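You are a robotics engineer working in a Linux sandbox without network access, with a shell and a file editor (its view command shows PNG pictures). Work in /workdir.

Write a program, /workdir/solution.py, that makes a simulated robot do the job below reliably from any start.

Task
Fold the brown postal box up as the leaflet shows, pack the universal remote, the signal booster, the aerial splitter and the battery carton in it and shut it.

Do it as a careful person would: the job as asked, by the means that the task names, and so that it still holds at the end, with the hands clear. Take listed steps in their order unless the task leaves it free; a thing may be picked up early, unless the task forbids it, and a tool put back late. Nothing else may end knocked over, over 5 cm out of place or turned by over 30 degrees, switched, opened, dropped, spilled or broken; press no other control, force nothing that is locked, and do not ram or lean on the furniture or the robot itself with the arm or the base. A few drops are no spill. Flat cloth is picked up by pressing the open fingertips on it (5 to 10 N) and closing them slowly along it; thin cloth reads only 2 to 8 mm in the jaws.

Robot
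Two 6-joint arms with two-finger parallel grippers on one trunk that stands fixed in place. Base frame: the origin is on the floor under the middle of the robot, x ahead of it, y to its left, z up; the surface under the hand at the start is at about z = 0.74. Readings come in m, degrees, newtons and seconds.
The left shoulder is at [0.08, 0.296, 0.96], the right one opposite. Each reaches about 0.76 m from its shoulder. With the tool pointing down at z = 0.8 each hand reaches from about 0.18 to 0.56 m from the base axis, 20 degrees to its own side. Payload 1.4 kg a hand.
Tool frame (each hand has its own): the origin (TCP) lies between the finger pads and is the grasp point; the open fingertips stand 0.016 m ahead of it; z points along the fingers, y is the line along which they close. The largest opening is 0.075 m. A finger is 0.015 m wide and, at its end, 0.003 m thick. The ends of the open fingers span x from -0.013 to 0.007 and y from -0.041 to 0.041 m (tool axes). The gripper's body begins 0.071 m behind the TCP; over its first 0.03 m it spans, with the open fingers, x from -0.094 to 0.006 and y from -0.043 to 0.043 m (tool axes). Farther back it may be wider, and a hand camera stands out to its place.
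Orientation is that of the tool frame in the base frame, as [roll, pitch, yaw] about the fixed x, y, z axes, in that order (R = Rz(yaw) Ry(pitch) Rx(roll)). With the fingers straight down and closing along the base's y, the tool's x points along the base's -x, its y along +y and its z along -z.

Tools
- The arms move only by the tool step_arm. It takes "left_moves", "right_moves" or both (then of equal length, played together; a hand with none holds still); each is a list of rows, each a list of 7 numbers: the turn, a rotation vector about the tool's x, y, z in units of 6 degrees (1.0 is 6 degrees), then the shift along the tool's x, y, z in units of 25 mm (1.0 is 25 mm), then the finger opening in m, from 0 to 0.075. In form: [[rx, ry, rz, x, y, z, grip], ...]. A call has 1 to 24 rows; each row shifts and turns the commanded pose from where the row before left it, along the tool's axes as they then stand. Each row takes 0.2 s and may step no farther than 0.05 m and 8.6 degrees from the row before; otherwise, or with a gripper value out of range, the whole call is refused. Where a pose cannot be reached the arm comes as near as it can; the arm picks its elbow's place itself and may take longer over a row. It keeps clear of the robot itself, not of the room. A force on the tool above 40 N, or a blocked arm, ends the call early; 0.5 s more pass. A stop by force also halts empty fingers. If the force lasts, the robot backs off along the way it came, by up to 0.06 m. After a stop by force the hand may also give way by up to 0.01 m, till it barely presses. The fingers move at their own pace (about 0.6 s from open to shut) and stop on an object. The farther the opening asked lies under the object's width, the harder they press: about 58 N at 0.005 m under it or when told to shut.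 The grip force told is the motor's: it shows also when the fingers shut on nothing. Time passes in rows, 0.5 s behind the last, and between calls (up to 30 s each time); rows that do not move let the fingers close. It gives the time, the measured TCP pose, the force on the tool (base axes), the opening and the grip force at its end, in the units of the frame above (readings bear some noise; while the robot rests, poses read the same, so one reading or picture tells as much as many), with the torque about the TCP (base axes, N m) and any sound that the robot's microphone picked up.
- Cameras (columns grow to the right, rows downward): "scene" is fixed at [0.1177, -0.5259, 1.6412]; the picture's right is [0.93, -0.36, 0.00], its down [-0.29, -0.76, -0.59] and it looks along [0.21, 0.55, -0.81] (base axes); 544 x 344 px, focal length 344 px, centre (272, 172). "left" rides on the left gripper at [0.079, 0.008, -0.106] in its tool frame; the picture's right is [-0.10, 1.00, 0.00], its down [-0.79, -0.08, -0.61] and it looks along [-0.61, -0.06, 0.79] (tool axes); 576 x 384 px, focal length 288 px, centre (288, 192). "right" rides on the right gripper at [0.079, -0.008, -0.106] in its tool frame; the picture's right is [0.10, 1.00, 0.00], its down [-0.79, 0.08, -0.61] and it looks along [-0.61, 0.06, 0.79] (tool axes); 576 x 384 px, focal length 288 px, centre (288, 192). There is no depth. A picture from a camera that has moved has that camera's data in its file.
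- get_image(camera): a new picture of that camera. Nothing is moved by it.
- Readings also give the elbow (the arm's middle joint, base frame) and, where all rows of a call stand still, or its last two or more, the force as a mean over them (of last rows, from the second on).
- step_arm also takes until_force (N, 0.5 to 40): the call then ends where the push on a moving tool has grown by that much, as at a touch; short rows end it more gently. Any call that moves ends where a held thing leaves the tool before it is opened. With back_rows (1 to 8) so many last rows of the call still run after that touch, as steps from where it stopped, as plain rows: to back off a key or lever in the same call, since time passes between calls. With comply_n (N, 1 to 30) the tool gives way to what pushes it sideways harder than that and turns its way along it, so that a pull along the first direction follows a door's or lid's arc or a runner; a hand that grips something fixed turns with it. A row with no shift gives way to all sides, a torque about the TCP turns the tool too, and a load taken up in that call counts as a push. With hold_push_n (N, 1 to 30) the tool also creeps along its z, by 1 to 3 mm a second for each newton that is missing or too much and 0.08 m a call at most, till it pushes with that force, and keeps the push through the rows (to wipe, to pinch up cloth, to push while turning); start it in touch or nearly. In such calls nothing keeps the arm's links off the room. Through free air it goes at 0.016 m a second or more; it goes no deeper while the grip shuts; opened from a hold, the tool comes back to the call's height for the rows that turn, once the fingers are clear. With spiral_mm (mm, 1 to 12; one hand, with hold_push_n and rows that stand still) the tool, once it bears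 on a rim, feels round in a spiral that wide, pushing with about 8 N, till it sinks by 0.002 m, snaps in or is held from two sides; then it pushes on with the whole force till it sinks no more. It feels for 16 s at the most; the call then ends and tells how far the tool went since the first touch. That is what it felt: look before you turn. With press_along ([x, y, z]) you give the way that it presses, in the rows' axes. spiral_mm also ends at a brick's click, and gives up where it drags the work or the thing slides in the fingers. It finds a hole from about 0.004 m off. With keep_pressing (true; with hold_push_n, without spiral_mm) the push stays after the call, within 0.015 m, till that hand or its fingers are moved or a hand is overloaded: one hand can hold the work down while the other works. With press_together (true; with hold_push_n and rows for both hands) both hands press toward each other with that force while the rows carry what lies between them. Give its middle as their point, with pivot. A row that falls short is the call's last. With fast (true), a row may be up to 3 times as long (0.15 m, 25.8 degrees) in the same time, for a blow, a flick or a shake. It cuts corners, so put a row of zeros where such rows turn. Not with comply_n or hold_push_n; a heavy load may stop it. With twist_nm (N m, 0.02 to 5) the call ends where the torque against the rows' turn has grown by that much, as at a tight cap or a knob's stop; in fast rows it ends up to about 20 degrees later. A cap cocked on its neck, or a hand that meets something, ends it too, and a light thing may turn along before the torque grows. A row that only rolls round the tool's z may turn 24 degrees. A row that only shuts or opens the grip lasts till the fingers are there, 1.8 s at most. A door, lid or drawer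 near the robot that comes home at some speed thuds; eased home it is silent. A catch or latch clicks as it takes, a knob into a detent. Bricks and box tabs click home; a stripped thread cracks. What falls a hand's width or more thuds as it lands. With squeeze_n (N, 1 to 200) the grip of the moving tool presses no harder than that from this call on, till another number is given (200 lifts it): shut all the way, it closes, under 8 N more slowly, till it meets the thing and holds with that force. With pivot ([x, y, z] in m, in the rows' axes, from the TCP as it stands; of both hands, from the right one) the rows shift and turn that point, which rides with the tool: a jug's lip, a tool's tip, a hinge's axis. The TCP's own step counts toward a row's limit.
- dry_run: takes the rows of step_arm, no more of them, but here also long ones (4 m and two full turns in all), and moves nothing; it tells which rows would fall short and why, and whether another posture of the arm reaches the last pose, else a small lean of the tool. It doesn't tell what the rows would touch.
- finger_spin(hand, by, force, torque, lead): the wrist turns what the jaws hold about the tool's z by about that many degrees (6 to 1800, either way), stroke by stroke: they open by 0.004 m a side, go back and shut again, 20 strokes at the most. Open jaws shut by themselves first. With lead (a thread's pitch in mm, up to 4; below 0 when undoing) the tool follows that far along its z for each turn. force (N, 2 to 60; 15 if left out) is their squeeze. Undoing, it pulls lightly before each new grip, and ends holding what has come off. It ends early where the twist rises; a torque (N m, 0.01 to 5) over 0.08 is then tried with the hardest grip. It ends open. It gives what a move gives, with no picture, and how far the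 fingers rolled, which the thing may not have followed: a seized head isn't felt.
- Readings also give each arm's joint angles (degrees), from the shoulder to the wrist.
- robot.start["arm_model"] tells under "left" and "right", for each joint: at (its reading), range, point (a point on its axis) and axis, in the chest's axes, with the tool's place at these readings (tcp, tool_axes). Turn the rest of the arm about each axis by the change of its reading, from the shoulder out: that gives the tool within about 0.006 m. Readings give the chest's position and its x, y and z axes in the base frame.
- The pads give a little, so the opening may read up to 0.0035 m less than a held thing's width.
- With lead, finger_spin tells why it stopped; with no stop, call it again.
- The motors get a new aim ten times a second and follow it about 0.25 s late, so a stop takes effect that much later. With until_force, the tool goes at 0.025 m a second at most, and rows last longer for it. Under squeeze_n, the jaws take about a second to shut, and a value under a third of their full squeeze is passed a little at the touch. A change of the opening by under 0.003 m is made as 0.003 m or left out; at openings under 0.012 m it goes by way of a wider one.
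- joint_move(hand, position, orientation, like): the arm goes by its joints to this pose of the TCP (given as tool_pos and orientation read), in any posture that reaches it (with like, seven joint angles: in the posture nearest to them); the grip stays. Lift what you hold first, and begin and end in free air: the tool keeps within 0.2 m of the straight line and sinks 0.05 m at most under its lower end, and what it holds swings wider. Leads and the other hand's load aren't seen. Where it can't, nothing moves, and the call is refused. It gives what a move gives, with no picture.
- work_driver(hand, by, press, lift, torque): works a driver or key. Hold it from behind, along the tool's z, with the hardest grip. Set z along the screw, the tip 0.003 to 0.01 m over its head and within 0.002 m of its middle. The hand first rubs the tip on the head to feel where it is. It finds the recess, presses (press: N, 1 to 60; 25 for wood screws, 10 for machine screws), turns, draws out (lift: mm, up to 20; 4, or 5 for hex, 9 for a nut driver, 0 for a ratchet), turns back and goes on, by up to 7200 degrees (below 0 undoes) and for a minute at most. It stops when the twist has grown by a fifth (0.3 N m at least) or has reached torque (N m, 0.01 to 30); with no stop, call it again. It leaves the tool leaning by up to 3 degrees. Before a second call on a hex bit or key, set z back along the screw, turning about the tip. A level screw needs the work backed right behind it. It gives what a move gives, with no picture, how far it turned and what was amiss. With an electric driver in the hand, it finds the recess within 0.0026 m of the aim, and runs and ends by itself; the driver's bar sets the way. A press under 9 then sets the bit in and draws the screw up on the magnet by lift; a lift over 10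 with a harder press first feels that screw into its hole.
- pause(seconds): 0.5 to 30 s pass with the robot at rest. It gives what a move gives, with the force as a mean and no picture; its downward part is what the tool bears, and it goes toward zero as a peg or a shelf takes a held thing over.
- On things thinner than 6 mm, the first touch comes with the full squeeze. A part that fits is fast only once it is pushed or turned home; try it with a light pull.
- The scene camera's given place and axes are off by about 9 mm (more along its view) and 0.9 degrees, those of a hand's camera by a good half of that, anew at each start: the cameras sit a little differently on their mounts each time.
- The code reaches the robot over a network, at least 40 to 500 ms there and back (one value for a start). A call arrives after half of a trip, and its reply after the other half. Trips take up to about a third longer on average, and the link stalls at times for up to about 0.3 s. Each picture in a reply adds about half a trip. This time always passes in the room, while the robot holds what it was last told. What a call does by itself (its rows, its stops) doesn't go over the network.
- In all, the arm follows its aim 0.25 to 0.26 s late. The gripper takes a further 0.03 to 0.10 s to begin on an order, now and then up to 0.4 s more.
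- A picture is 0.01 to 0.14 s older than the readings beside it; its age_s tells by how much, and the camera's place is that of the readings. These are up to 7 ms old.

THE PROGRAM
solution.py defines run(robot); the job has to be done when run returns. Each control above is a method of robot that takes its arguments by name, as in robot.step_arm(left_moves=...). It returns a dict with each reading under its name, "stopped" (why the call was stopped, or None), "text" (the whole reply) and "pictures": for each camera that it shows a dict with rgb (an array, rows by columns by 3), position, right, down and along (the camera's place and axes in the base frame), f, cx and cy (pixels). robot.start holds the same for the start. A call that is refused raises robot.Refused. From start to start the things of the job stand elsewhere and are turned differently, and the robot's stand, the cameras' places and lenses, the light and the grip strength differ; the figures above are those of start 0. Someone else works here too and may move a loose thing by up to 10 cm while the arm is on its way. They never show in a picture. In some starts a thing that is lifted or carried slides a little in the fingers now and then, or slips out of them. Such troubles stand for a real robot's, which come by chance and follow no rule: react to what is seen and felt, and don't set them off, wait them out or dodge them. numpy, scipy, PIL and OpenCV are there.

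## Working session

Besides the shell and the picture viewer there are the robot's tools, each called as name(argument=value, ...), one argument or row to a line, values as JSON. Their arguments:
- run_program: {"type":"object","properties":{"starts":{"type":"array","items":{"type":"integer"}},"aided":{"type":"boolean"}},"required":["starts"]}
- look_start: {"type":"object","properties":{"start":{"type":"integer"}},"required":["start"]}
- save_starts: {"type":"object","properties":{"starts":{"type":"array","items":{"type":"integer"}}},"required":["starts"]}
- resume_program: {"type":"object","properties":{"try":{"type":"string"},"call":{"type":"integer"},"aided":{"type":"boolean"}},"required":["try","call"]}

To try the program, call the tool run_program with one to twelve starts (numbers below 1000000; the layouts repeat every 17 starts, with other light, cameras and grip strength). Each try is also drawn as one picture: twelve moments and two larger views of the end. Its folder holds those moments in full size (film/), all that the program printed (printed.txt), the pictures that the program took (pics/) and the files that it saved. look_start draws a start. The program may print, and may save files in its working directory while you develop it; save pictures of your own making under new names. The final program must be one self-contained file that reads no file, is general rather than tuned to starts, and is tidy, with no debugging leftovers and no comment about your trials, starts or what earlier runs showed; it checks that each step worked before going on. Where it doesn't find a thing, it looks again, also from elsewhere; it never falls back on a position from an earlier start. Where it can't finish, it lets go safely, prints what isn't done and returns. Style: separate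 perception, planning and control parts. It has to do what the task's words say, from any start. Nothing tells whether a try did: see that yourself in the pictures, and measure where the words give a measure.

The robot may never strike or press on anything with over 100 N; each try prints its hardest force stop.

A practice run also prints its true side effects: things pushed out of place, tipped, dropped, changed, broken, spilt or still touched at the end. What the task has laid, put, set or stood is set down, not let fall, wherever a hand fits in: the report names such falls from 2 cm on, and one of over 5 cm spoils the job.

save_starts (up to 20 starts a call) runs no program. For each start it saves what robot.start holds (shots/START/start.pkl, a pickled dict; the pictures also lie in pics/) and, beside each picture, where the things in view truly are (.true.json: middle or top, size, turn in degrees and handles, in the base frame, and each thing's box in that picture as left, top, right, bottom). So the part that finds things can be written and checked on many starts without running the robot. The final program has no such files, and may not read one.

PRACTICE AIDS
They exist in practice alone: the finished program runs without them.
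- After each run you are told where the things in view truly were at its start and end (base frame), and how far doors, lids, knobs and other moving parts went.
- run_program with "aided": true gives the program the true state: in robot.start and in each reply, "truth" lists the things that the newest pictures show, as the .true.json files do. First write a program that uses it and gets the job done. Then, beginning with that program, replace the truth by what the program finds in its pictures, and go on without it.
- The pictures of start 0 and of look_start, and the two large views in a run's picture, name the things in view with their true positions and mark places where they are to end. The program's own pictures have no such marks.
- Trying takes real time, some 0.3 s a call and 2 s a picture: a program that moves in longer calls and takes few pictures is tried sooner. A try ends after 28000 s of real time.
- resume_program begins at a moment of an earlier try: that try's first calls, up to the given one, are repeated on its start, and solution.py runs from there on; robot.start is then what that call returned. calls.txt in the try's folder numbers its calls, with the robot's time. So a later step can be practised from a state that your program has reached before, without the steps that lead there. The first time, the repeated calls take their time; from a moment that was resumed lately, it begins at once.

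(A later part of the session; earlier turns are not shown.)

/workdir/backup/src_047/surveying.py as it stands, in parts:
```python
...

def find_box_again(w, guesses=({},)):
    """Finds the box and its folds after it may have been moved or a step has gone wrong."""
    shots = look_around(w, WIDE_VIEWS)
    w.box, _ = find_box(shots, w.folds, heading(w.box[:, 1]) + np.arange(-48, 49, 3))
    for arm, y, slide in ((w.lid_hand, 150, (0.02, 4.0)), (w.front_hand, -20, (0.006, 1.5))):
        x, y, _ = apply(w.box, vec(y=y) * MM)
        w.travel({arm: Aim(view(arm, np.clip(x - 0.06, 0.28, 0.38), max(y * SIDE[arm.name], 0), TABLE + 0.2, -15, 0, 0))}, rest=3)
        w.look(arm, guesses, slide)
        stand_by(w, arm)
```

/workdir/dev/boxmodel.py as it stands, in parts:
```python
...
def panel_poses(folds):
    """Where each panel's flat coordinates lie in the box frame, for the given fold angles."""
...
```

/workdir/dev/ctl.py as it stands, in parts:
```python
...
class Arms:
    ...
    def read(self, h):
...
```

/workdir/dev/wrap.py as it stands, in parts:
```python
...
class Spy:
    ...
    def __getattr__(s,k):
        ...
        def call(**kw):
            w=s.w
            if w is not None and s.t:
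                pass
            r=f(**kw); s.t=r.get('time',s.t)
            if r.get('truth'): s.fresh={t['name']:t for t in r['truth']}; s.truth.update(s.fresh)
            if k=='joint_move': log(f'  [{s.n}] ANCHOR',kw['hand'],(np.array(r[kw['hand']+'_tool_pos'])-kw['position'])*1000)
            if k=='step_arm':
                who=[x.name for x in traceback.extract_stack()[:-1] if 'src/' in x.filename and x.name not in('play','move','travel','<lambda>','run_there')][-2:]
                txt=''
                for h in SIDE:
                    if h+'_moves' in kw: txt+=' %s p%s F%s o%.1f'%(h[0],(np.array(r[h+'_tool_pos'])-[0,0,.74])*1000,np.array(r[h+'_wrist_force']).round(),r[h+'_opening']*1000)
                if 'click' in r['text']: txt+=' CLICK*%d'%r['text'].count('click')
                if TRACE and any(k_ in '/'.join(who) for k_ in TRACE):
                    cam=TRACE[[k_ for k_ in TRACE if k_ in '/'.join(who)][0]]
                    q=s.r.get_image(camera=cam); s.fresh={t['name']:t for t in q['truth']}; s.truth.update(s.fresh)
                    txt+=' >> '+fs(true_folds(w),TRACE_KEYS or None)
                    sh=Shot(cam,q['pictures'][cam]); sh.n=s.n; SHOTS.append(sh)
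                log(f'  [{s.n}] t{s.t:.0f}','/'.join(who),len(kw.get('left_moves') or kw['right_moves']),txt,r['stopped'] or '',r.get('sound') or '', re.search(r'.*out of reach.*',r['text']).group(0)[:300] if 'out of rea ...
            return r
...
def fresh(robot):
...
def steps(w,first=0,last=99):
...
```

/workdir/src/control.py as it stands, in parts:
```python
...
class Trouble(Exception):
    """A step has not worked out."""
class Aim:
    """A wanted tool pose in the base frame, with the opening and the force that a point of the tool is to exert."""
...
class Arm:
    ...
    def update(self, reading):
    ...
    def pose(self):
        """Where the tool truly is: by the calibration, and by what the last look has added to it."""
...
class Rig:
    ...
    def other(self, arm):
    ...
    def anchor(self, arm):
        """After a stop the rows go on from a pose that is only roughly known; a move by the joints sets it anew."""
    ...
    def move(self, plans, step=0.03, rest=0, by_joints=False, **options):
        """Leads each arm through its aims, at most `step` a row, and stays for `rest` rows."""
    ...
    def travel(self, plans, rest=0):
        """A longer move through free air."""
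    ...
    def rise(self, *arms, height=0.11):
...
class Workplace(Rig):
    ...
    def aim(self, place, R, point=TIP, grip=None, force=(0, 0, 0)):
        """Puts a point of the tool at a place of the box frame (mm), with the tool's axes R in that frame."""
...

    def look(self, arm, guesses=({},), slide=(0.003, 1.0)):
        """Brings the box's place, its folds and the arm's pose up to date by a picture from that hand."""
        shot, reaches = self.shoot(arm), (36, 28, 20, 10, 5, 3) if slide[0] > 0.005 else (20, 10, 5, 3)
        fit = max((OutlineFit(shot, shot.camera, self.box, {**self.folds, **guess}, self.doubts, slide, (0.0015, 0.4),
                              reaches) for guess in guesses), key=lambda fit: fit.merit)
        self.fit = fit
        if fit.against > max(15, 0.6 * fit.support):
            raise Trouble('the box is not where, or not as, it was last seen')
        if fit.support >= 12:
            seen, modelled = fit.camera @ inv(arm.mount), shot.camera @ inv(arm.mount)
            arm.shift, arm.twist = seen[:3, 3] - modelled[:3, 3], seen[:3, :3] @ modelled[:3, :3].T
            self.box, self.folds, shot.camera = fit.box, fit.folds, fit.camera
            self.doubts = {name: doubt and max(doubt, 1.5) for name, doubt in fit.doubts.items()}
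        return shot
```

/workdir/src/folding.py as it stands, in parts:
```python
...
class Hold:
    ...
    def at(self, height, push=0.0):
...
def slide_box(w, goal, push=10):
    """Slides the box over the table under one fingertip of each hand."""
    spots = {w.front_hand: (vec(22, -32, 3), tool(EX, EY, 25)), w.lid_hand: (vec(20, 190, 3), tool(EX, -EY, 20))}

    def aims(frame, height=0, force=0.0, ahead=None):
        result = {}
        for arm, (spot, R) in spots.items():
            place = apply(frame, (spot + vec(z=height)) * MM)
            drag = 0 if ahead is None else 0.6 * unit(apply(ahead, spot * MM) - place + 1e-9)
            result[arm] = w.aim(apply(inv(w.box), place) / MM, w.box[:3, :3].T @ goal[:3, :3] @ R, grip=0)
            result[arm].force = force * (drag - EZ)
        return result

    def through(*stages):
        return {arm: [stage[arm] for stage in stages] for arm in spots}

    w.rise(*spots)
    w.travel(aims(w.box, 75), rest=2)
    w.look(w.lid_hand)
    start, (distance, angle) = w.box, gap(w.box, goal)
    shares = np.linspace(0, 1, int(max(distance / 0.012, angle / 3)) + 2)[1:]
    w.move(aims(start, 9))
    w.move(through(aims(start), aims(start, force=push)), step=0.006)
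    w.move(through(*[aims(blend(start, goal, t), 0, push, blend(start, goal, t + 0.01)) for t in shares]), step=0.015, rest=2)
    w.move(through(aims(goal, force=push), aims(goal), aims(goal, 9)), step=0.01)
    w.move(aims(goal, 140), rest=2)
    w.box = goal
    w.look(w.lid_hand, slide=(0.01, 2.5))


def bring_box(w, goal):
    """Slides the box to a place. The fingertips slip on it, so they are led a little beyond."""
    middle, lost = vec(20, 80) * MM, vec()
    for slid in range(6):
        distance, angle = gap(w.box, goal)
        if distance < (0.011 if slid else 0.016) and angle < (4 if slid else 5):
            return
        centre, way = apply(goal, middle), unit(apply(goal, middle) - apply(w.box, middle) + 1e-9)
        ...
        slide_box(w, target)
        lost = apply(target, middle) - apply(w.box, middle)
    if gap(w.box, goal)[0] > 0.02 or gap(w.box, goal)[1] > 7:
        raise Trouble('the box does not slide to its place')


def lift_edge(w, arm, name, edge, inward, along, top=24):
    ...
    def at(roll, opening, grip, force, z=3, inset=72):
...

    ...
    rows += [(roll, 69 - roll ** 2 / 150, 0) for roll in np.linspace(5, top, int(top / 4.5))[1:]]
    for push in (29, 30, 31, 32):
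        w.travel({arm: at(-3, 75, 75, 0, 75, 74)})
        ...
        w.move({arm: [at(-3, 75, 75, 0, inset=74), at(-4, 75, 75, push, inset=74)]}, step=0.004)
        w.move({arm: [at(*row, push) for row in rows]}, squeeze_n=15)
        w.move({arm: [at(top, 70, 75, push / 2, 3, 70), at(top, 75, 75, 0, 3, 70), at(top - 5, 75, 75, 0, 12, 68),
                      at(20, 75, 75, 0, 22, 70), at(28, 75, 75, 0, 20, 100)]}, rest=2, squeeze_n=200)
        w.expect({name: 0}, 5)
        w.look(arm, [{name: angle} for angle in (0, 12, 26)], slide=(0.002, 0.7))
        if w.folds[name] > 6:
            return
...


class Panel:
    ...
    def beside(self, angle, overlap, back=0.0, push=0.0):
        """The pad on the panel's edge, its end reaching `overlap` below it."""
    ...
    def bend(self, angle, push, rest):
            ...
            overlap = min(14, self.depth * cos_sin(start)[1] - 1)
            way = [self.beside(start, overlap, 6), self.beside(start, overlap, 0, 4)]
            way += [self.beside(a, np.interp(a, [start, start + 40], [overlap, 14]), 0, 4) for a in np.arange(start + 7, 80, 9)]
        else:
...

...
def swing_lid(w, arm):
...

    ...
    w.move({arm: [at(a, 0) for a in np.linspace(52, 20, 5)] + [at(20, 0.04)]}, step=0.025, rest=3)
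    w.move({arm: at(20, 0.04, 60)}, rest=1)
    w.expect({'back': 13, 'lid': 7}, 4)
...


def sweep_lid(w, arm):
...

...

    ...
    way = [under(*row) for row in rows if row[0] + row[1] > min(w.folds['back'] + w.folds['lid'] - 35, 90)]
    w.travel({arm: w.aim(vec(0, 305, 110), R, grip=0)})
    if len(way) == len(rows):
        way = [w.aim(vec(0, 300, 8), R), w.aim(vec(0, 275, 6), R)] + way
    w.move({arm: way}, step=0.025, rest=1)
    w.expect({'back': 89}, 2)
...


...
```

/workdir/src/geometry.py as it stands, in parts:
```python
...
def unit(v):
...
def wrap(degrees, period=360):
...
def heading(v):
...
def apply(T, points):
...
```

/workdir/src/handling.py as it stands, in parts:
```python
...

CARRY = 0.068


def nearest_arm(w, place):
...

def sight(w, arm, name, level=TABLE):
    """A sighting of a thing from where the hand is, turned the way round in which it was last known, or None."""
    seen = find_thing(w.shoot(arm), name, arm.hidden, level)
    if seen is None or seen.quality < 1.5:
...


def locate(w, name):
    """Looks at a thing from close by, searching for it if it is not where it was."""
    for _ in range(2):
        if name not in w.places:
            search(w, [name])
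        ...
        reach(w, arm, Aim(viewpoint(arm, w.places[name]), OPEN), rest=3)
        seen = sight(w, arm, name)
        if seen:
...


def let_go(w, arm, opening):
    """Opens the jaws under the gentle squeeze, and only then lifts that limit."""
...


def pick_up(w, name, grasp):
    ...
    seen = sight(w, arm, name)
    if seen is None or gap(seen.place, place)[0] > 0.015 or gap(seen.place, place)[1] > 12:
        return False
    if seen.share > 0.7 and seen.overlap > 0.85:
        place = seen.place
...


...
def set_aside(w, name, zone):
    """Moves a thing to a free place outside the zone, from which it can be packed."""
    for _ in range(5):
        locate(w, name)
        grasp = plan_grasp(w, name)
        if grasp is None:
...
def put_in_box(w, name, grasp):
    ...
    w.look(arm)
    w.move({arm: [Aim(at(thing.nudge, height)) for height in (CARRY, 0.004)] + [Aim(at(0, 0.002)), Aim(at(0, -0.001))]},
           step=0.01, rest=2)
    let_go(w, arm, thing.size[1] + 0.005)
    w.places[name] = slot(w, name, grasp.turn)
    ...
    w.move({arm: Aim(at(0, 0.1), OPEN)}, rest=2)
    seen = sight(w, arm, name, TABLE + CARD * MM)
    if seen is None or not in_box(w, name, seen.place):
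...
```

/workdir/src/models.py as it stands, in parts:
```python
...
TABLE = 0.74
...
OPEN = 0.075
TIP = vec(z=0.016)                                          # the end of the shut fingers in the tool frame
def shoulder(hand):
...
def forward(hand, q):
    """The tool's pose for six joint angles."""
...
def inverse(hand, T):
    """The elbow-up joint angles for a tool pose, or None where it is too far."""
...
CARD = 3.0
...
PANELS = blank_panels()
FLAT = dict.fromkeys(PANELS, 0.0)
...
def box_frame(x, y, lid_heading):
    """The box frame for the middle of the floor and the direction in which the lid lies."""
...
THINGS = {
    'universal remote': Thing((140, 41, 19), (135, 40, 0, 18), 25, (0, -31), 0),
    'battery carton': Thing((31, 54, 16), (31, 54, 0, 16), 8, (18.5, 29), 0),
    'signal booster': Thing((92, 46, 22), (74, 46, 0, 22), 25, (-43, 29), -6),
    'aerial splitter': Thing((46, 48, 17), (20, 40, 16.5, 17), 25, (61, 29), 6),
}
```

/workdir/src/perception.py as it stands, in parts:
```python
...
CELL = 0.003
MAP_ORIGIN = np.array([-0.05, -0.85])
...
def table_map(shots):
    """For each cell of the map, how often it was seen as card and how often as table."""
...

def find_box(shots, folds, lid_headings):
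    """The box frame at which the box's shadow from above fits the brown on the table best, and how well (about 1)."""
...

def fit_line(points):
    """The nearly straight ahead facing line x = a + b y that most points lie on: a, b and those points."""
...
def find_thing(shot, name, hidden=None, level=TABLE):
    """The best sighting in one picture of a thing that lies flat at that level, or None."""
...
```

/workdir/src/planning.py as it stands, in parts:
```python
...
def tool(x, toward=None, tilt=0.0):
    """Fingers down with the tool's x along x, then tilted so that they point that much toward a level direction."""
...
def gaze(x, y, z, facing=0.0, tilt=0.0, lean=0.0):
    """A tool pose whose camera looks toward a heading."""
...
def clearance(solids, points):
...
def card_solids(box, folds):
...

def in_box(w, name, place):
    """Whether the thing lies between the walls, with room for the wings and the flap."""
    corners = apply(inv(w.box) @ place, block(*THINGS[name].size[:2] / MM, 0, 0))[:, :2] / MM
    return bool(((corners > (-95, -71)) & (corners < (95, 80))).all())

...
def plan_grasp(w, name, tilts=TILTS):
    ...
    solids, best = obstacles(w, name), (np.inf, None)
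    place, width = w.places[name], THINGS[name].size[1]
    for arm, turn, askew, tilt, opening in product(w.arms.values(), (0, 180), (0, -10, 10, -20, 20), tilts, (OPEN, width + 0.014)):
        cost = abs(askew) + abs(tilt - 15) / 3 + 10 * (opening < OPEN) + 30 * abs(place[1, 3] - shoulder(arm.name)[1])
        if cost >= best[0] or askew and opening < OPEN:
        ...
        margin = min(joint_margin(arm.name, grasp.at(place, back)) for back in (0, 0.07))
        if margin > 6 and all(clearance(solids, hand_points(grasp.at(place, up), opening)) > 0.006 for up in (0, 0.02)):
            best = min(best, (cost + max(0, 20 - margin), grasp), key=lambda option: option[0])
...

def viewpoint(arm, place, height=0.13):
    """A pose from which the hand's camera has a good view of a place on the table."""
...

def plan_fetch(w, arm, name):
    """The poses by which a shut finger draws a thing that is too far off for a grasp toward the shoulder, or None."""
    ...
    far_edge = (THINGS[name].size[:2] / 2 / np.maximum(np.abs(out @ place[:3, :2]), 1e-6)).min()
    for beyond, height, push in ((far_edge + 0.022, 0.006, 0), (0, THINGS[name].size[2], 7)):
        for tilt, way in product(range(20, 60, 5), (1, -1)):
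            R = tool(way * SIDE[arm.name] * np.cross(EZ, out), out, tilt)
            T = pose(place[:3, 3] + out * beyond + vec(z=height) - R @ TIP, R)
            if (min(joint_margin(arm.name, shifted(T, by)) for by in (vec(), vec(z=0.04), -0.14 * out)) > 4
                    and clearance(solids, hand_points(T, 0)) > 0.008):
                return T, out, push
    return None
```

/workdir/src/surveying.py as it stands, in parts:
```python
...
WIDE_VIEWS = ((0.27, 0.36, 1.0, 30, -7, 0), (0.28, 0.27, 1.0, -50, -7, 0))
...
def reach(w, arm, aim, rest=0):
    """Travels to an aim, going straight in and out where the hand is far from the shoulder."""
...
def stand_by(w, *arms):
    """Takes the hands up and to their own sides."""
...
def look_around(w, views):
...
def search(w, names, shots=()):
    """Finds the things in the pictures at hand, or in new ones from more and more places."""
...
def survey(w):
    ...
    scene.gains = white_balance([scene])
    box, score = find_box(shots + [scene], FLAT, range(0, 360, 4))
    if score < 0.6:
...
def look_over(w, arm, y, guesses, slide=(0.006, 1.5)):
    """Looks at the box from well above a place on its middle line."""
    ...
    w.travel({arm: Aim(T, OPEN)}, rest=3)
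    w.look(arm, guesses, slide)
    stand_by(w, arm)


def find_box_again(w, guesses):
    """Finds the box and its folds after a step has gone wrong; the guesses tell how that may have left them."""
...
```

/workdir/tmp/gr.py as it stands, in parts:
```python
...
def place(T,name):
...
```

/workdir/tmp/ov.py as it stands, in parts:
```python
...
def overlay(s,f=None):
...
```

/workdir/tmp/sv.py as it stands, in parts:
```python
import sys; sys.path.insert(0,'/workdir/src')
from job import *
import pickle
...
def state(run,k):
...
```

View /workdir/tmp/v.png

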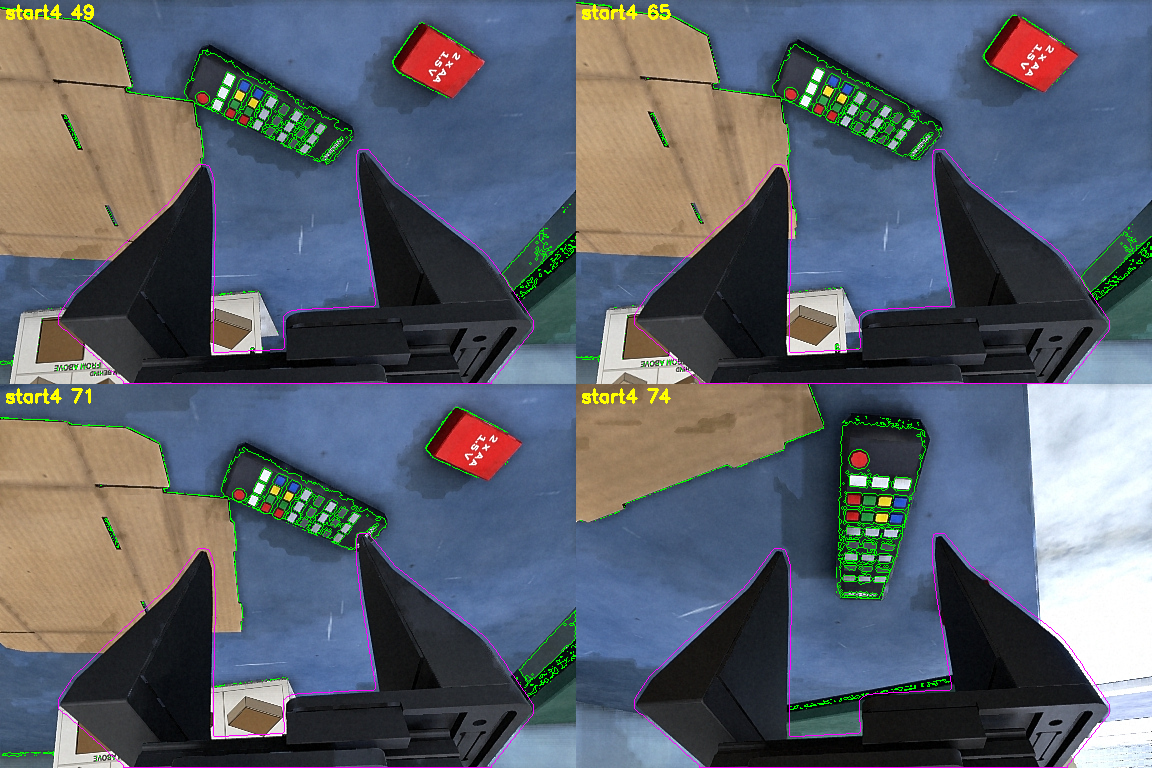

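```bash
cd /workdir; sed -i 's|^from job import \*|from job import *\nimport os\nif os.path.exists("/workdir/tmp/v.png"): os.remove("/workdir/tmp/v.png")|' tmp/sv.py; python3 - <<'EOF'
import re,glob
rows=[]
for f in sorted(glob.glob('runs/048_start*/log.txt')):
    last=''
    for l in open(f):
        m=re.search(r'\[(\d+)\] LOOK (\w) sup (\d+) ag (\d+).*?boxerr \[(.*?)\] (\S+).*\| off (.*)',l)
        if m:
            sup,ag=int(m[3]),int(m[4]); e=[float(x) for x in m[5].split()]
            rows.append((f[9:16],int(m[1]),last,sup,ag,e,float(m[6]),m[7].strip()))
        else:
            k=re.search(r't\d+ (\S+)',l); last=k[1] if k else last
print(len(rows))
for r in rows:
    if r[4]>max(10,0.25*r[3]) or max(map(abs,r[5]))>6.5 or abs(r[6])>2.5: print(*r)
EOF
```

```text
432
start1/ 138 fold_ears/fold_ear 119 31 [2.2, 0.7] 0.5 {'back ear-': -17}
start1/ 151 fold_ears/fold_ear 65 17 [1.1, -5.7] 0.5 {'front ear+': 95, 'back ear-': -20}
start1/ 231 fold_lid_panel/measure 137 63 [-2.2, -1.9] 0.2 {}
start1/ 238 fold_lid_panel/measure 137 64 [-2.5, -1.1] 0.3 {}
start1/ 401 carry_out/shut_lid 77 26 [-0.0, 0.7] -0.1 {}
start10 100 bring_box/slide_box 23 113 [-4.7, -12.3] -20.6 {}
start3/ 55 bring_box/slide_box 11 134 [33.9, -5.2] 19.7 {}
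start3/ 486 carry_out/shut_lid 99 86 [-2.8, -11.2] 1.4 {'back': 89}
start3/ 501 find_box_again/look_over 142 83 [-10.0, 186.3] 0.5 {'flap': 68, 'lid': 78, 'back': 44}
start3/ 505 find_box_again/look_over 78 87 [-10.0, 186.3] 0.5 {'flap': 68, 'back': 44}
start3/ 517 find_box_again/look_over 124 64 [-14.2, 180.4] 0.4 {'flap': 68, 'lid': 68, 'back': 31}
start3/ 521 find_box_again/look_over 78 84 [-14.2, 180.4] 0.4 {'flap': 68, 'back': 31}
start3/ 533 find_box_again/look_over 132 110 [-11.7, 168.7] -2.6 {'flap': 68, 'lid': 68, 'back': 31}
start4/ 274 start/lift_edge 26 6 [-14.6, 11.3] -3.8 {'side+': 10, 'side-': 86}
start5/ 125 start/lift_edge 75 2 [0.5, 7.1] 0.6 {}
start5/ 129 start/lift_edge 60 0 [0.9, 6.9] 0.4 {}
start7/ 178 fold_ears/fold_ear 72 21 [2.5, -4.6] 0.4 {'back ear-': -21, 'front ear+': 92}
```

```bash
cd /workdir; W=190 tmp/lg 048_start4 262 282;  W=190 tmp/lg 048_start10 283 305; python3 tmp/ov.py 3 0.7 048_start4:268,270,274
```

```text
 [262] t376 bring_box/slide_box 6 l p[380.6 40.3 21.6] F[0 -1 -2] o0.0 r p[392.3 -192.7 23.2] F[2 0 -2] o0.0 
 [263] t378 bring_box/slide_box 7 l p[389.5 37.7 154.1] F[0 0 -2] o0.0 r p[393.2 -192.3 153.9] F[2 -1 -2] o0.0 
 [264] LOOK r sup 170 ag 0 shift [0.1 0 0.5] dbox [7 -4.1] be [-0.7 -1.1] 0.1 | true side-=85 fear-=-20 | off {}
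 [265] t380 carry_out/raise_side 2 r p[391.9 -154.3 123.2] F[0 0 2] o0.0 
 [266] t383 start/lift_edge 12 l p[279.4 19.2 87.8] F[2 -3 -2] o75.0 
 [267] t384 start/lift_edge 4 l p[280.1 18.8 32.9] F[0 0 1] o75.0 
 [268] LOOK l sup 72 ag 0 shift [0.8 1.7 -1.6] dbox [2.2 2.9] be [1.5 1.8] 0.1 | true bear-=-16 | off {}
 [269] t386 start/lift_edge 3 l p[276.8 15 27.5] F[-1 2 0] o75.0 
 [270] LOOK l sup 64 ag 0 shift [0.3 1.2 -1.7] dbox [1.1 1.2] be [2.6 3] -0.0 | true bear-=-16 | off {}
 [271] t389 start/lift_edge 10 l p[270.7 18.6 14.1] F[1 -1 29] o75.0 
 [272] t392 start/lift_edge 12 l p[289.8 5.8 10.8] F[-8 4 3] o31.5 
 [273] t394 start/lift_edge 8 l p[318.7 16.4 54.5] F[-5 5 1] o74.7 
 [274] LOOK l sup 26 ag 6 shift [5 -1.7 -2.3] dbox [5.7 -1.6] be [-14.6 11.3] -3.8 | true side-=72 bear-=-16 | off {'side+': 10, 'side-': 86}
 [275] t396 raise_side/ready 5 l p[251 36.8 46.8] F[3 -3 -1] o74.7 
 [276] t397 raise_side/__enter__ 3 r p[384 -59.6 89.8] F[-4 -1 0] o0.0 
 [277] t398 raise_side/__enter__ 3 r p[385.9 -58.3 26.9] F[0 1 2] o0.0 
 [278] t401 raise_side/__enter__ 8 r p[385.8 -59.2 13.7] F[0 -1 20] o0.0 
 [279] t402 raise_side/bend 4 l p[257 30.6 34.4] F[-2 3 2] o74.7 
 [280] LOOK l sup 66 ag 5 shift [3.2 -1 -0.7] dbox [14 -3.9] be [-0.9 6.4] -0.3 | true bear-=-16 side-=76 | off {'side+': 8, 'side-': 85}
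 [281] t408 raise_side/bend 24 l p[357.6 39.4 36.1] F[-1 1 1] o74.7 
 [282] t411 raise_side/bend 11 l p[357.7 39.4 36] F[-1 1 2] o74.7 
 [283] t494 fold_front/lock_front 8 r p[393.6 -112 25.1] F[3 2 5] o9.0 
 [284] t497 fold_front/lock_front 8 r p[393.8 -112.4 24.1] F[2 1 6] o9.2 
 [285] t498 fold_front/lock_front 5 r p[392.5 -112.5 76] F[-1 0 -1] o21.6 
 [286] t500 fold_front/lock_front 6 r p[389.1 -110.2 77.4] F[4 2 -2] o0.0 
 [287] t504 fold_front/lock_front 13 r p[388.5 -108.7 64.1] F[-2 -0 27] o0.0 CLICK*2 
 [288] t505 fold_front/lock_front 2 r p[394.1 -107.4 78.4] F[0 -0 -2] o0.0 
 [289] t506 fold_front/lock_front 2 r p[396.1 -107.1 112] F[1 1 -2] o0.0 
 [290] t508 fold_front/__exit__ 5 l p[383.6 -26.8 29.6] F[1 0 -4] o0.0 
 [291] t509 fold_front/__exit__ 3 l p[385.6 -29.3 109.5] F[2 -0 -2] o0.0 
== [291] t509 5 folding and locking the front wall: box(399,-25,90) bear+=87 side+=90 inner=89 rim=90 front=89 fear+=90 bear-=91 side-=89 fear-=90
 [292] t512 fold_wing/fold_lid_panel 8 r p[395.2 -6.3 134.3] F[0 -6 -1] o0.0 
 [293] t515 start/lift_edge 13 l p[310.7 182.1 93.4] F[2 -2 -2] o74.8 
 [294] t516 start/lift_edge 5 l p[311.3 184.5 36.4] F[-1 -1 2] o74.8 
 [295] LOOK l sup 70 ag 0 shift [-0.1 -0 -0.6] dbox [-1 0.6] be [-1.9 -0.9] -1.2 | true bear+=87 bear-=91 side+=90 rim=90 inner=89 side-=89 | off {}
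 [296] t518 start/lift_edge 3 l p[313.5 186.6 30.3] F[-3 2 2] o74.8 
 [297] LOOK l sup 58 ag 2 shift [0 0.1 -0.8] dbox [-0.6 -0.1] be [-2.5 -1] -1.3 | true bear+=87 bear-=91 side+=90 rim=90 inner=89 side-=89 | off {}
 [298] t522 start/lift_edge 11 l p[304.7 187.1 18] F[2 -0 25] o74.8 
 [299] t526 start/lift_edge 12 l p[336.3 186.8 17.3] F[-3 3 11] o29.6 
 [300] t528 start/lift_edge 8 l p[353.8 191.6 48.4] F[-4 1 0] o75.0 
 [301] LOOK l sup 76 ag 0 shift [1.2 0.4 0.2] dbox [1.5 -0.9] be [-2.8 0.1] -0.9 | true wing+=7 bear+=87 bear-=91 side+=90 rim=90 side-=89 inner=89 | off {}
 [302] t531 fold_lid_panel/ready 5 l p[293 207.1 49.5] F[1 0 -1] o75.0 
 [303] t532 fold_lid_panel/__enter__ 3 r p[392 101.2 94.6] F[-5 -2 -0] o0.0 
 [304] t534 fold_lid_panel/__enter__ 3 r p[394.2 103.4 30.4] F[-1 -0 1] o0.0 
 [305] t536 fold_lid_panel/__enter__ 11 r p[392.9 101.4 14.9] F[-1 -2 22] o0.0 
```

```bash
cd /workdir; cat > tmp/lifts.py <<'EOF'
import re,glob,sys
for f in sorted(glob.glob(f'/workdir/runs/{sys.argv[1]}_start*/log.txt')):
    L=open(f).read().split('\n'); out=[]; step=1
    for i,l in enumerate(L):
        m=re.match(r'== .*? t\d+ (\d+)',l)
        if m: step=int(m[1])+1
        m=re.search(r'\[(\d+)\] t\d+ \S*lift_edge (12|14)  (\w) p\[(.*?)\] F\[(.*?)\] o(\S+)',l)
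        if m and 'lift_edge' in L[i-1] and 'LOOK' in L[i-2]:
            p=re.search(r'p\[(.*?)\] F\[(.*?)\]',L[i-1]); be=re.search(r'boxerr \[(.*?)\]',L[i-2])[1].split()
            k={1:'side-',2:'side\+',5:'inner',6:'wing\+',7:'wing-',8:'flap'}.get(step,'x'); a=re.search(r'true.*?'+k+r'=(\d+).*\| off',L[i+2])
            ang=a[1] if a else '0'
            s=f"{m[1]} {k.replace(chr(92),'')} F{float(p[2].split()[2]):.0f}>{float(m[5].split()[2]):.0f} o{float(m[6]):.0f} a{ang} be{float(be[0]):.0f},{float(be[1]):.0f}"
            out.append(s)
    print(f.split('/')[-2][4:],' | '.join(out))
EOF
python3 tmp/lifts.py 048 2>/dev/null
```

```text
start1 79 side- F27>25 o67 a14 be4,1 | 111 side+ F28>25 o61 a13 be2,3 | 186 inner F29>27 o60 a9 be-1,1 | 218 wing+ F31>22 o51 a10 be-1,-2 | 248 wing- F30>24 o61 a18 be-0,-0 | 271 flap F30>29 o64 a18 be-0,-2
start10 138 side- F30>28 o65 a14 be1,1 | 192 side+ F29>28 o67 a14 be0,3 | 267 inner F31>22 o50 a9 be-1,-0 | 299 wing+ F25>11 o30 a7 be-2,-1
start2 84 side- F27>23 o56 a14 be3,-1 | 116 side+ F26>23 o60 a13 be3,1 | 191 inner F25>25 o60 a6 be-1,0 | 224 wing+ F26>27 o62 a17 be-0,-2 | 247 wing- F31>27 o60 a17 be-2,-1 | 270 flap F27>26 o62 a18 be-2,-0
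start3 93 side- F27>24 o45 a13 be0,2 | 125 side+ F30>27 o64 a13 be-1,1 | 200 inner F29>29 o63 a9 be-1,0 | 280 wing+ F30>26 o60 a17 be-1,-2 | 303 wing- F31>26 o3 a7 be-1,-0 | 326 flap F30>22 o21 a8 be0,1
start4 209 side- F30>27 o65 a0 be3,2 | 272 side+ F29>3 o32 a0 be3,3 | 346 side+ F24>24 o66 a15 be1,4 | 434 inner F29>29 o62 a8 be-1,-0
start5 86 side- F29>18 o19 a0 be2,3 | 95 side- F30>22 o52 a15 be1,1 | 127 side+ F27>29 o63 a13 be0,7 | 202 inner F30>27 o59 a8 be-2,1 | 234 wing+ F26>28 o63 a17 be-1,-0 | 285 wing- F31>26 o48 a8 be1,1 | 308 flap F32>30 o63 a19 be0,1
start7 84 side- F31>28 o65 a14 be2,3 | 138 side+ F26>26 o69 a14 be2,3 | 213 inner F28>24 o56 a7 be-1,1
start9 72 side- F31>27 o63 a13 be-0,1 | 104 side+ F28>30 o67 a14 be-0,2 | 179 inner F30>30 o63 a10 be-1,2
```

```bash
cd /workdir; W=170 tmp/lg 048_start10 306 332;  W=170 tmp/lg 048_start10 346 362 "LOOK|lift_edge"
```

```text
 [306] t538 fold_lid_panel/bend 4 l p[301.8 201.3 37.4] F[0 1 2] o75.0 
 [307] LOOK l sup 111 ag 0 shift [0.8 0.5 -1.6] dbox [1.1 -3.3] be [-1.8 -3.2] -0.8 | true wing+=7 bear+=87 bear-=91 side+=90 side-=89 inner=89 | off {}
 [308] t544 fold_lid_panel/bend 24 l p[392.9 195.1 45.7] F[-3 1 2] o75.0 
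 [309] t546 fold_lid_panel/bend 6 l p[393 195.1 45.7] F[-1 1 2] o75.0 
 [310] t548 fold_lid_panel/bend 8 l p[335.7 196.6 60.4] F[3 -1 -1] o75.0 
 [311] t550 fold_lid_panel/measure 7 l p[362.5 195.9 124.8] F[-3 2 1] o75.0 
 [312] LOOK l sup 143 ag 0 shift [0.6 -0.8 0.4] dbox [0.6 0.4] be [-1.2 -2.8] -0.7 | true bear+=87 bear-=91 wing+=8 side+=90 side-=89 inner=89 | off {}
 [313] t553 fold_lid_panel/bend 7 l p[303.8 199.7 40.6] F[-1 -1 2] o75.0 
 [314] LOOK l sup 114 ag 0 shift [0.1 -0.2 -1.7] dbox [-0.2 -0] be [-1.4 -2.8] -0.7 | true wing+=8 bear+=87 bear-=91 side+=90 side-=89 inner=89 | off {}
 [315] t560 fold_lid_panel/bend 24 l p[393.5 197.9 44.1] F[-2 0 1] o75.0 
 [316] t563 fold_lid_panel/bend 15 l p[393.6 197.9 44.1] F[-2 1 1] o75.0 
 [317] t565 fold_lid_panel/bend 7 l p[336.4 198.8 60.9] F[4 -0 -2] o75.0 
 [318] t567 fold_lid_panel/measure 7 l p[364.5 197.3 126.2] F[-2 1 1] o75.0 
 [319] LOOK l sup 144 ag 0 shift [0.4 -0.7 0.2] dbox [0.4 0.3] be [-1 -2.5] -0.6 | true bear+=87 bear-=91 wing+=9 side+=90 side-=89 inner=89 | off {}
 [320] t570 fold_lid_panel/bend 7 l p[302.4 200.6 40.5] F[-1 -0 2] o75.0 
 [321] LOOK l sup 111 ag 1 shift [-0 -0.1 -1.7] dbox [-0.3 -0.5] be [-1.3 -3] -0.7 | true wing+=9 bear+=87 bear-=91 side+=90 side-=89 inner=89 | off {}
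 [322] t576 fold_lid_panel/bend 24 l p[392.3 197.5 40.7] F[-2 -0 2] o75.0 
 [323] t581 fold_lid_panel/bend 21 l p[392.1 197.6 40.5] F[-1 0 2] o75.0 
 [324] t584 fold_lid_panel/bend 7 l p[336.2 198.9 61.2] F[3 -1 -2] o75.0 
 [325] t586 fold_lid_panel/measure 7 l p[363.8 197.2 125.5] F[-3 3 1] o75.0 
 [326] LOOK l sup 143 ag 0 shift [0.4 -0.8 1.1] dbox [0.7 0.5] be [-0.7 -3.5] -0.6 | true bear+=87 bear-=91 wing+=8 side+=90 side-=89 inner=89 | off {'wing+': 15}
 [327] t588 fold_lid_panel/__exit__ 6 r p[397.3 104.1 25.7] F[-0 0 -2] o0.0 
 [328] t590 fold_lid_panel/__exit__ 3 r p[401 105.2 104.8] F[0 0 -2] o0.0 
TROUBLE folding the lid's near wing: the wing+ does not stay up [('fold_wing', 338)]
 [329] t591 free_hands/withdraw 3 l p[363.9 197.1 125.6] F[-2 1 -0] o75.0 r p[398.4 103.1 104.6] F[-1 -1 -1] o0.0 
 [330] t593 free_hands/withdraw 5 l p[361.5 197.4 177.7] F[1 0 -2] o75.0 r p[399.5 75.1 143.3] F[5 4 -0] o0.0 
 [331] t594 free_hands/rise 1 l p[359.9 197.2 180.2] F[3 -0 -1] o75.0 r p[401.9 75.7 160.2] F[0 0 -2] o0.0 
 [332] t595 stand_by/rise 1 l p[357.9 197.2 182.2] F[0 -0 -2] o75.0 
 [347] LOOK r sup 258 ag 0 shift [0.5 -0.7 0.9] dbox [1.2 1.1] be [-4.1 -1.6] -0.4 | true side+=90 fear+=90 rim=90 inner=89 bear+=87 front=89 wing+=8 fear-=90 | off {}
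 [357] LOOK l sup 121 ag 1 shift [1.2 0.4 -1.9] dbox [2 -2.5] be [-2.1 -4.2] -0.7 | true wing+=8 bear+=87 bear-=91 side+=90 side-=89 inner=89 | off {}
 [362] LOOK l sup 140 ag 0 shift [0.5 -1.1 0.4] dbox [0.6 0.9] be [-1.5 -3.2] -0.7 | true bear+=87 bear-=91 wing+=9 side+=90 side-=89 inner=89 | off {}
```

```bash
cd /workdir; W=170 tmp/lg 048_start2 364 380; W=170 tmp/lg 048_start2 419 428;  python3 - <<'EOF'
import sys; sys.path.insert(0,'/workdir/tmp')
from sv import *
w=state('048_start2',12); name='aerial splitter'; arm=w.arms['right']
print(w.places[name][:3,3]/MM, heading(w.places[name][:,0]), arm.offsets)
T,out,push=plan_fetch(w,arm,name); print(apply(T,TIP)/MM,T[:3,:3].round(2),out,push, inverse('right',T), forward('right',inverse('right',T)-arm.offsets-sag('right',inverse('right',T)))[:3,3]/MM)
EOF
```

```text
 [364] t595 locate/reach 14 r p[555.7 -311.1 142.7] F[-3 -1 0] o74.9 
 [365] SIGHT r aerial splitter q3.0 ov0.67 sh1.00 moved [-5.8 1.5] err [-4.3 -0.9]
 [366] t600 fetch/reach 23 r p[762 -311.2 96.6] F[-8 0 0] o0.0 
 [367] t603 pack/fetch 13 r p[757.9 -311.5 40.3] F[-2 1 7] o0.0 
 [368] t607 pack/fetch 15 r p[607.6 -307.4 24.2] F[6 -0 1] o0.0 
 [369] t609 pack/fetch 6 r p[630.4 -306 144.2] F[0 -0 -2] o0.0 
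 [370] t609 locate/rise 1 r p[626.3 -306.3 138.9] F[3 -0 -1] o0.0 
 [371] t613 locate/reach 15 r p[556.8 -309.6 139] F[-4 1 -1] o74.9 
 [372] SIGHT r aerial splitter q3.9 ov0.70 sh1.00 moved [99.7 -6.4] err [-2.5 -3.9]
 [373] t618 fetch/reach 23 r p[757.7 -314.1 102.5] F[-7 0 -0] o0.0 
 [374] t622 pack/fetch 13 r p[748.3 -313.6 40.6] F[-1 0 7] o0.0 
 [375] t625 pack/fetch 15 r p[596.8 -310.8 24.1] F[4 -0 0] o0.0 
 [376] t627 pack/fetch 6 r p[623.4 -307.1 147.2] F[0 -1 -3] o0.0 
 [377] t628 locate/rise 1 r p[619.7 -306.7 143.8] F[6 0 -1] o0.0 
 [378] t632 locate/reach 15 r p[556.4 -311.8 139] F[-6 0 -1] o74.9 
 [379] SIGHT r aerial splitter q5.0 ov0.73 sh1.00 moved [94.7 -4.5] err [-2.7 -3.6]
 [380] t637 fetch/reach 24 r p[768 -312.1 98.7] F[-7 1 1] o0.0 
 [419] t710 locate/reach 10 r p[556 -312.3 139.4] F[-4 0 0] o74.9 
 [420] SIGHT r aerial splitter q8.7 ov0.82 sh1.00 moved [109.7 -1.8] err [-1.2 -2.7]
 [421] t716 fetch/reach 24 r p[758.8 -311.7 92.7] F[-7 -0 1] o0.0 
 [422] t719 pack/fetch 9 r p[751.9 -312.5 37.8] F[-9 -1 1] o0.0 
 [423] t722 pack/fetch 15 r p[623.5 -309.1 41.6] F[4 1 0] o0.0 
 [424] t724 pack/fetch 5 r p[624.1 -308.8 137.7] F[-0 0 -2] o0.0 
 [425] t724 locate/rise 1 r p[620.7 -308.3 136.4] F[2 0 -2] o0.0 
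 [426] t728 locate/reach 16 r p[555.5 -309 139.1] F[-6 1 -1] o74.9 
 [427] SIGHT r aerial splitter q15.3 ov0.87 sh1.00 moved [28.3 -1.2] err [-1.8 -3]
 [428] t730 pick_up/reach 2 r p[625 -306.8 118.5] F[-6 -0 -0] o74.9 
[ 764.  -323.1  740. ] 168.26726182245446 [-0.5 -0.6  0.3  2.8  1.9  2.9]
[ 764.  -323.1  757. ] [[-0.  -0.7  0.7]
 [-1.   0.  -0. ]
 [-0.  -0.7 -0.7]] [ 1. -0. -0.] 7 [  2.5  80.6  37.9  16.6  93.1 -86.9] [ 768.6 -311.   786.5]
```

```bash
cd /workdir; python3 - <<'EOF'
def edit(p,*pairs):
    s=open(p).read()
    for a,b in pairs:
        assert s.count(a)==1,(p,a,s.count(a))
        s=s.replace(a,b)
    open(p,'w').write(s)
open('tmp/ed.py','w').write('''def edit(p,*pairs):
    p='/workdir/'+p; s=open(p).read()
    for a,b in pairs:
        if isinstance(a,tuple): a=s[s.index(a[0]):s.index(a[1],s.index(a[0])+1) if a[1] else None]
        assert s.count(a)==1,(p,a,s.count(a))
        s=s.replace(a,b)
    open(p,'w').write(s)
''')
EOF
python3 - <<'EOF'
import sys; sys.path.insert(0,'/workdir/tmp')
from ed import edit
edit('src/perception.py',
(("def find_box(shots","def fit_line"),'''def shadow(folds, lid_heading, half):
    """The cells around the floor's middle that the box covers, seen from above."""
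    R, shape = box_frame(0, 0, lid_heading)[:3, :3], np.zeros((2 * half + 1,) * 2, np.uint8)
    for name, T in panel_poses(folds).items():
        outline = apply(T, np.c_[PANELS[name][3], 0 * PANELS[name][3][:, 0]]) @ R.T
        cv2.fillPoly(shape, [np.round(outline[:, 1::-1] / CELL + half).astype(np.int32)], 1)
    return shape


def find_box(shots, states, lid_headings, half=130):
    """The box frame at which the box, folded in one of these ways, fits the brown on the table best, and how well."""
    card, table = np.moveaxis(table_map(shots), -1, 0)
    evidence = cv2.copyMakeBorder(np.clip(card - table, -1, 1), 60, 60, 0, 0, cv2.BORDER_CONSTANT)
    found = []
    for folds, lid_heading in product(states, lid_headings):
        shape = shadow(folds, lid_heading, half)
        template = 2.0 * shape - cv2.dilate(shape, np.ones((15, 15)))
        _, score, _, (j, i) = cv2.minMaxLoc(cv2.matchTemplate(evidence, template.astype(np.float32), cv2.TM_CCORR))
        found.append((score, *(MAP_ORIGIN + CELL * np.array([i + half - 60, j + half])), lid_heading, shape.sum()))
    score, *place, area = max(found)
    return box_frame(*place), score / area


'''))
edit('src/control.py',
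("def look(self, arm, guesses=({},), slide=(0.003, 1.0)):","def look(self, arm, guesses=({},), slide=(0.003, 1.0), leeway=0.6):"),
("max(15, 0.6 * fit.support)","max(15, leeway * fit.support)"))
edit('src/surveying.py',
("find_box(shots + [scene], FLAT, range","find_box(shots + [scene], [FLAT], range"),
("    w.look(arm, guesses, slide)\n","    w.look(arm, guesses, slide, leeway=0.4)\n"),
(("def find_box_again",None),'''def find_box_again(w, guesses=({},)):
    """Finds the box and its folds when they are not known for sure; the guesses tell how the folds may stand."""
    def look_closely():
        for arm, y, slide in ((w.lid_hand, 100, (0.02, 4.0)), (w.front_hand, -20, (0.006, 1.5))):
            w.doubts.update(dict.fromkeys(guesses[0], 8))
            look_over(w, arm, y, guesses, slide)

    stand_by(w, *w.arms.values())
    known, folds = w.box, dict(w.folds)
    try:
        look_closely()
    except Trouble:
        stand_by(w, *w.arms.values())
        shots, headings = look_around(w, WIDE_VIEWS), heading(known[:, 1]) + np.arange(-48, 49, 3)
        w.box, w.folds = find_box(shots, [{**folds, **guess} for guess in guesses], headings)[0], folds
        look_closely()
'''))
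edit('src/planning.py',
("((corners > (-95, -71)) & (corners < (95, 80)))","((corners > (-96, -71)) & (corners < (96, 81)))"),
("def in_box(w, name, place):",'''def on_card(w, place):
    return clearance(card_solids(w.box, w.folds), place[:3, 3]) < 0.004


def in_box(w, name, place):'''),
("""    place, width = w.places[name], THINGS[name].size[1]
""","""    place, width = w.places[name], THINGS[name].size[1]
    room = 0.001 if on_card(w, place) else 0.006
"""),
("opening)) > 0.006 for up in (0, 0.02))","opening)) > room for up in (0, 0.02))"),
(("def viewpoint(","def plan_fetch"),'''def viewpoint(arm, place, height, turn):
    """A pose from which the hand's camera has a good view of a place on the table."""
    out = (place[:3, 3] - shoulder(arm.name)) * [1, 1, 0]
    distance = np.linalg.norm(out)
    spot = shoulder(arm.name) + unit(out) * np.clip(distance - 0.03, 0.22, 0.48)
    T = gaze(max(spot[0], 0.27), spot[1], TABLE + height, heading(out), np.interp(distance, [0.2, 0.5, 0.75], [0, 12, 38]))
    return T @ pose(vec(), rot(EZ, turn))


'''),
(("    for beyond, height, push in","        for tilt, way"),'''    for beyond in np.arange(0.022, -far_edge - 0.012, -0.005):
        height = np.interp(beyond, [0.004, 0.022], [THINGS[name].size[2], 0.006])
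'''),
("T = pose(place[:3, 3] + out * beyond + vec(z=height) - R @ TIP, R)","T = pose(place[:3, 3] + out * (far_edge + beyond) + vec(z=height) - R @ TIP, R)"),
("-0.14 * out)) > 4","-0.14 * out)) > 2"),
("return T, out, push","return T, out, np.interp(beyond, [0.004, 0.022], [7, 2])"))
edit('src/handling.py',
("def sight(w, arm, name, level=TABLE):","def sight(w, arm, name):"),
("arm.hidden, level)","arm.hidden, TABLE + CARD * MM * on_card(w, w.places[name]))"),
("sight(w, arm, name, TABLE + CARD * MM)","sight(w, arm, name)"),
(("    for _ in range(2):\n        if name not in w.places","def let_go"),'''    for height, turn in ((0.13, 0), (0.17, 25), (0.13, -25), (0.2, 0)):
        if name not in w.places:
            search(w, [name])
        arm = nearest_arm(w, w.places[name])
        stand_by(w, w.other(arm))
        w.rise(arm)
        reach(w, arm, Aim(viewpoint(arm, w.places[name], height, turn), OPEN), rest=3)
        seen = sight(w, arm, name)
        if seen is None:
            del w.places[name]
            continue
        w.places[name] = seen.place
        if seen.overlap > (0.8 if seen.quality > 10 else 0.6) and seen.share > 0.6:
            return
    if name not in w.places:
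        raise Trouble(f'cannot see the {name} from close by')


'''),
("""    if seen is None or gap(seen.place, place)[0] > 0.015 or gap(seen.place, place)[1] > 12:
        return False
""","""    if seen is None:
        return False
    if gap(seen.place, place)[0] > 0.015 or gap(seen.place, place)[1] > 12:
        w.places[name] = seen.place
        return False
"""),
("    for _ in range(5):\n        locate(w, name)\n        grasp","    for _ in range(TRIES):\n        locate(w, name)\n        grasp"),
("    for _ in range(5):\n        locate(w, name)\n        if in_box","    for _ in range(TRIES):\n        locate(w, name)\n        if in_box"),
("CARRY = 0.068\n","CARRY = 0.068\nTRIES = 8\n"),
("""    w.move({arm: [Aim(at(thing.nudge, height)) for height in (CARRY, 0.004)] + [Aim(at(0, 0.002)), Aim(at(0, -0.001))]},
           step=0.01, rest=2)
""","""    way = ((thing.nudge, CARRY), (thing.nudge, 0.004), (-thing.nudge / 2, 0.002), (0, -0.001))
    w.move({arm: [Aim(at(*row)) for row in way]}, step=0.01, rest=2)
"""))
edit('src/folding.py',
("""tool(EX, -EY, 20))}
""","""tool(EX, -EY, 20))}
    if w.packed:
        spots = {w.front_hand: (vec(20, 105, 3), tool(EX, EY, 22)), w.lid_hand: (vec(20, 245, 3), tool(EX, -EY, 22))}
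"""),
("""    w.look(w.lid_hand, slide=(0.01, 2.5))
""","""    try:
        w.look(w.lid_hand, slide=(0.01, 2.5))
    except Trouble:
        find_box_again(w)
"""),
("""        if distance < (0.011 if slid else 0.016) and angle < (4 if slid else 5):
""","""        if max(distance / 0.016, angle / 5) < (1.8 if w.packed else 0.75 if slid else 1):
"""),
("    if gap(w.box, goal)[0] > 0.02 or gap(w.box, goal)[1] > 7:","    if gap(w.box, goal)[0] > 0.03 or gap(w.box, goal)[1] > 8:"),
("for push in (29, 30, 31, 32):","for push in (26, 28, 29, 30):"),
("for row in rows]}, squeeze_n=15)\n","for row in rows]}, squeeze_n=10)\n        slipped = arm.opening < 0.05\n"),
("""(0, 12, 26)], slide=(0.002, 0.7))
        if w.folds[name] > 6:""","""(0, 12, 26)], slide=(0.008, 2.0) if slipped else (0.002, 0.7))
        if w.folds[name] > (9 if slipped else 6):"""),
("""            way = [self.beside(start, overlap, 6), self.beside(start, overlap, 0, 4)]
""","""            w.move({arm: self.beside(start, overlap + 2, 7)}, rest=2)
            way = [self.beside(start, overlap + 2, 2), self.beside(start, overlap, 0, 4)]
"""),
("""    w.travel({arm: w.aim(vec(0, 305, 110), R, grip=0)})
    if len(way) == len(rows):
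        way = [w.aim(vec(0, 300, 8), R), w.aim(vec(0, 275, 6), R)] + way
""","""    w.travel({arm: w.aim(vec(0, 318, 140), R, grip=0)}, rest=1)
    if len(way) == len(rows):
        way = [w.aim(vec(0, 312, 40), R), w.aim(vec(0, 305, 7), R), w.aim(vec(0, 275, 6), R)] + way
"""),
("w.move({arm: at(20, 0.04, 60)}, rest=1)","w.move({arm: at(20, 0.04, 90)}, rest=1)"))
edit('dev/wrap.py',
("r[h+'_opening']*1000)","r[h+'_opening']*1000)+(' G%.0f'%r[h+'_grasp_force'] if r[h+'_opening']>.001 and r[h+'_grasp_force']>2 else '')"))
EOF
cat > solution.py <<'EOF'
import sys; sys.path.insert(0,'/workdir/dev')
from wrap import *
def run(robot): steps(fresh(robot))
EOF
cat tmp/mock.py | head -60
```

```text
"""kinematic rehearsal of all folding steps (catches crashes, shows joint margins)"""
from sv import *
import folding,surveying
st=pickle.load(open('/workdir/shots/0/start.pkl','rb'))
class R0: start=st
class S0: camera=np.eye(4)
folding.find_fold=lambda *a:88.
class Mock(Workplace):
    def play(s,tracks,**o):
        for arm,tr in tracks.items():
            import traceback
            who=[x.name for x in traceback.extract_stack() if 'src/fold' in x.filename][-1:]
            for T,g in tr:
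                q=inverse(arm.name,T); d=np.minimum(q-JOINT_LIMITS[:,0],JOINT_LIMITS[:,1]-q) if q is not None else np.full(6,-99)
                s.rec.append((round(d.min()),arm.name[0]+str(d.argmin()+1),who)); s.rec2.append((round(clearance(TRUNK,hand_points(T,g))*1000),who))
            arm.commanded=arm.read=tr[-1][0]; arm.grip=tr[-1][1]; arm.joints=inverse(arm.name,arm.read); arm.opening=0.062; arm.force=vec()
        s.clicks=2
    def look(s,arm,guesses=({},),slide=None):
        s.folds.update(guesses[1] if len(guesses)==3 and 0 in guesses[0].values() else guesses[0]); return S0
for x,y,hd in ((.395,.03,-90),(.385,0,-90),(.415,.045,-90),(.395,-.03,90)):
    w=Mock(R0); w.front_hand,w.lid_hand=[w.arms['left'],w.arms['right']][::-hd//90]; out=[]
    def again(st):
        w.folds.update(st); fold_front(w)
    def lid(st):
        w.folds.update(st); shut_lid(w)
    for n,f in (('far',lambda:raise_side(w,-1)),('near',lambda:raise_side(w,1)),('ears',lambda:fold_ears(w)),('sq',lambda:square_sides(w)),('front',lambda:fold_front(w)),('fr2',lambda:again(FRONT_STATES[3])),('fr3',lambda:again(FRONT_STATES[5])),('w+',lambda:fold_wing(w,1)),('w-',lambda:fold_wing(w,-1)),('flap',lambda:fold_flap(w)),('shut',lambda:shut_lid(w)),('shut2',lambda:lid(LID_STATES[4]))):
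        w.box=box_frame(.34,.05*np.sign(-hd),hd) if n=='far' else box_frame(x,y,hd)
        w.rec=[];w.rec2=[]; f(); m=min(w.rec); m2=min(w.rec2); out.append(f'{n}:{m[0]}{m[1]}{m[2] if m[0]<5 else ""}/{m2[0]}{m2[1] if m2[0]<5 else ""}')
    print(x,y,*out)
```

```bash
cd /workdir
sed -i 's/slide=None):/slide=None,leeway=0):/' tmp/mock.py; python3 tmp/mock.py; python3 - <<'EOF'
import sys; sys.path.insert(0,'/workdir/tmp')
from sv import *
S=shots('048_start4')
for n in (49,65,71,74,77):
    s=find_thing(S[n],'universal remote',S[n].hidden); print(n,s and (round(s.overlap,2),s.place[:2,3]/MM))
w=state('048_start2',12); name='aerial splitter'; arm=w.arms['right']
T,out,push=plan_fetch(w,arm,name); print(apply(T,TIP)/MM,push)
EOF
```

```text
0.395 0.03 far:3l4['lift_edge']/58 near:12l4/30 ears:23l3/41 sq:11r4/68 front:14r4/103 fr2:34l4/103 fr3:34l4/103 w+:20r4/37 w-:19r4/107 flap:31r4/107 shut:8r4/62 shut2:8r4/63
0.385 0 far:3l4['lift_edge']/58 near:10l4/20 ears:23l3/31 sq:15r4/58 front:18l4/94 fr2:33l4/94 fr3:33l4/94 w+:20r3/26 w-:20r4/97 flap:34r4/97 shut:11r4/56 shut2:11r4/56
0.415 0.045 far:3l4['lift_edge']/58 near:9l4/49 ears:16r3/61 sq:6r4/88 front:9r4/123 fr2:32l4/123 fr3:32l4/123 w+:16r4/57 w-:14r4/127 flap:28r4/127 shut:5r4/63 shut2:5r4/63
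0.395 -0.03 far:10l4/58 near:12r4/30 ears:23r3/41 sq:11l4/68 front:14l4/103 fr2:34r4/103 fr3:34r4/103 w+:20l4/37 w-:19l4/107 flap:31l4/107 shut:8l4/62 shut2:8l4/63
49 (np.float64(0.92), array([421.3, 312.9]))
65 (np.float64(0.91), array([421. , 313.8]))
71 (np.float64(0.91), array([422. , 314.1]))
74 (np.float64(0.96), array([419. , 319.7]))
77 (np.float64(0.93), array([421.3, 314.2]))
[ 794.3 -324.1  755.2] 6.166666666666668
```

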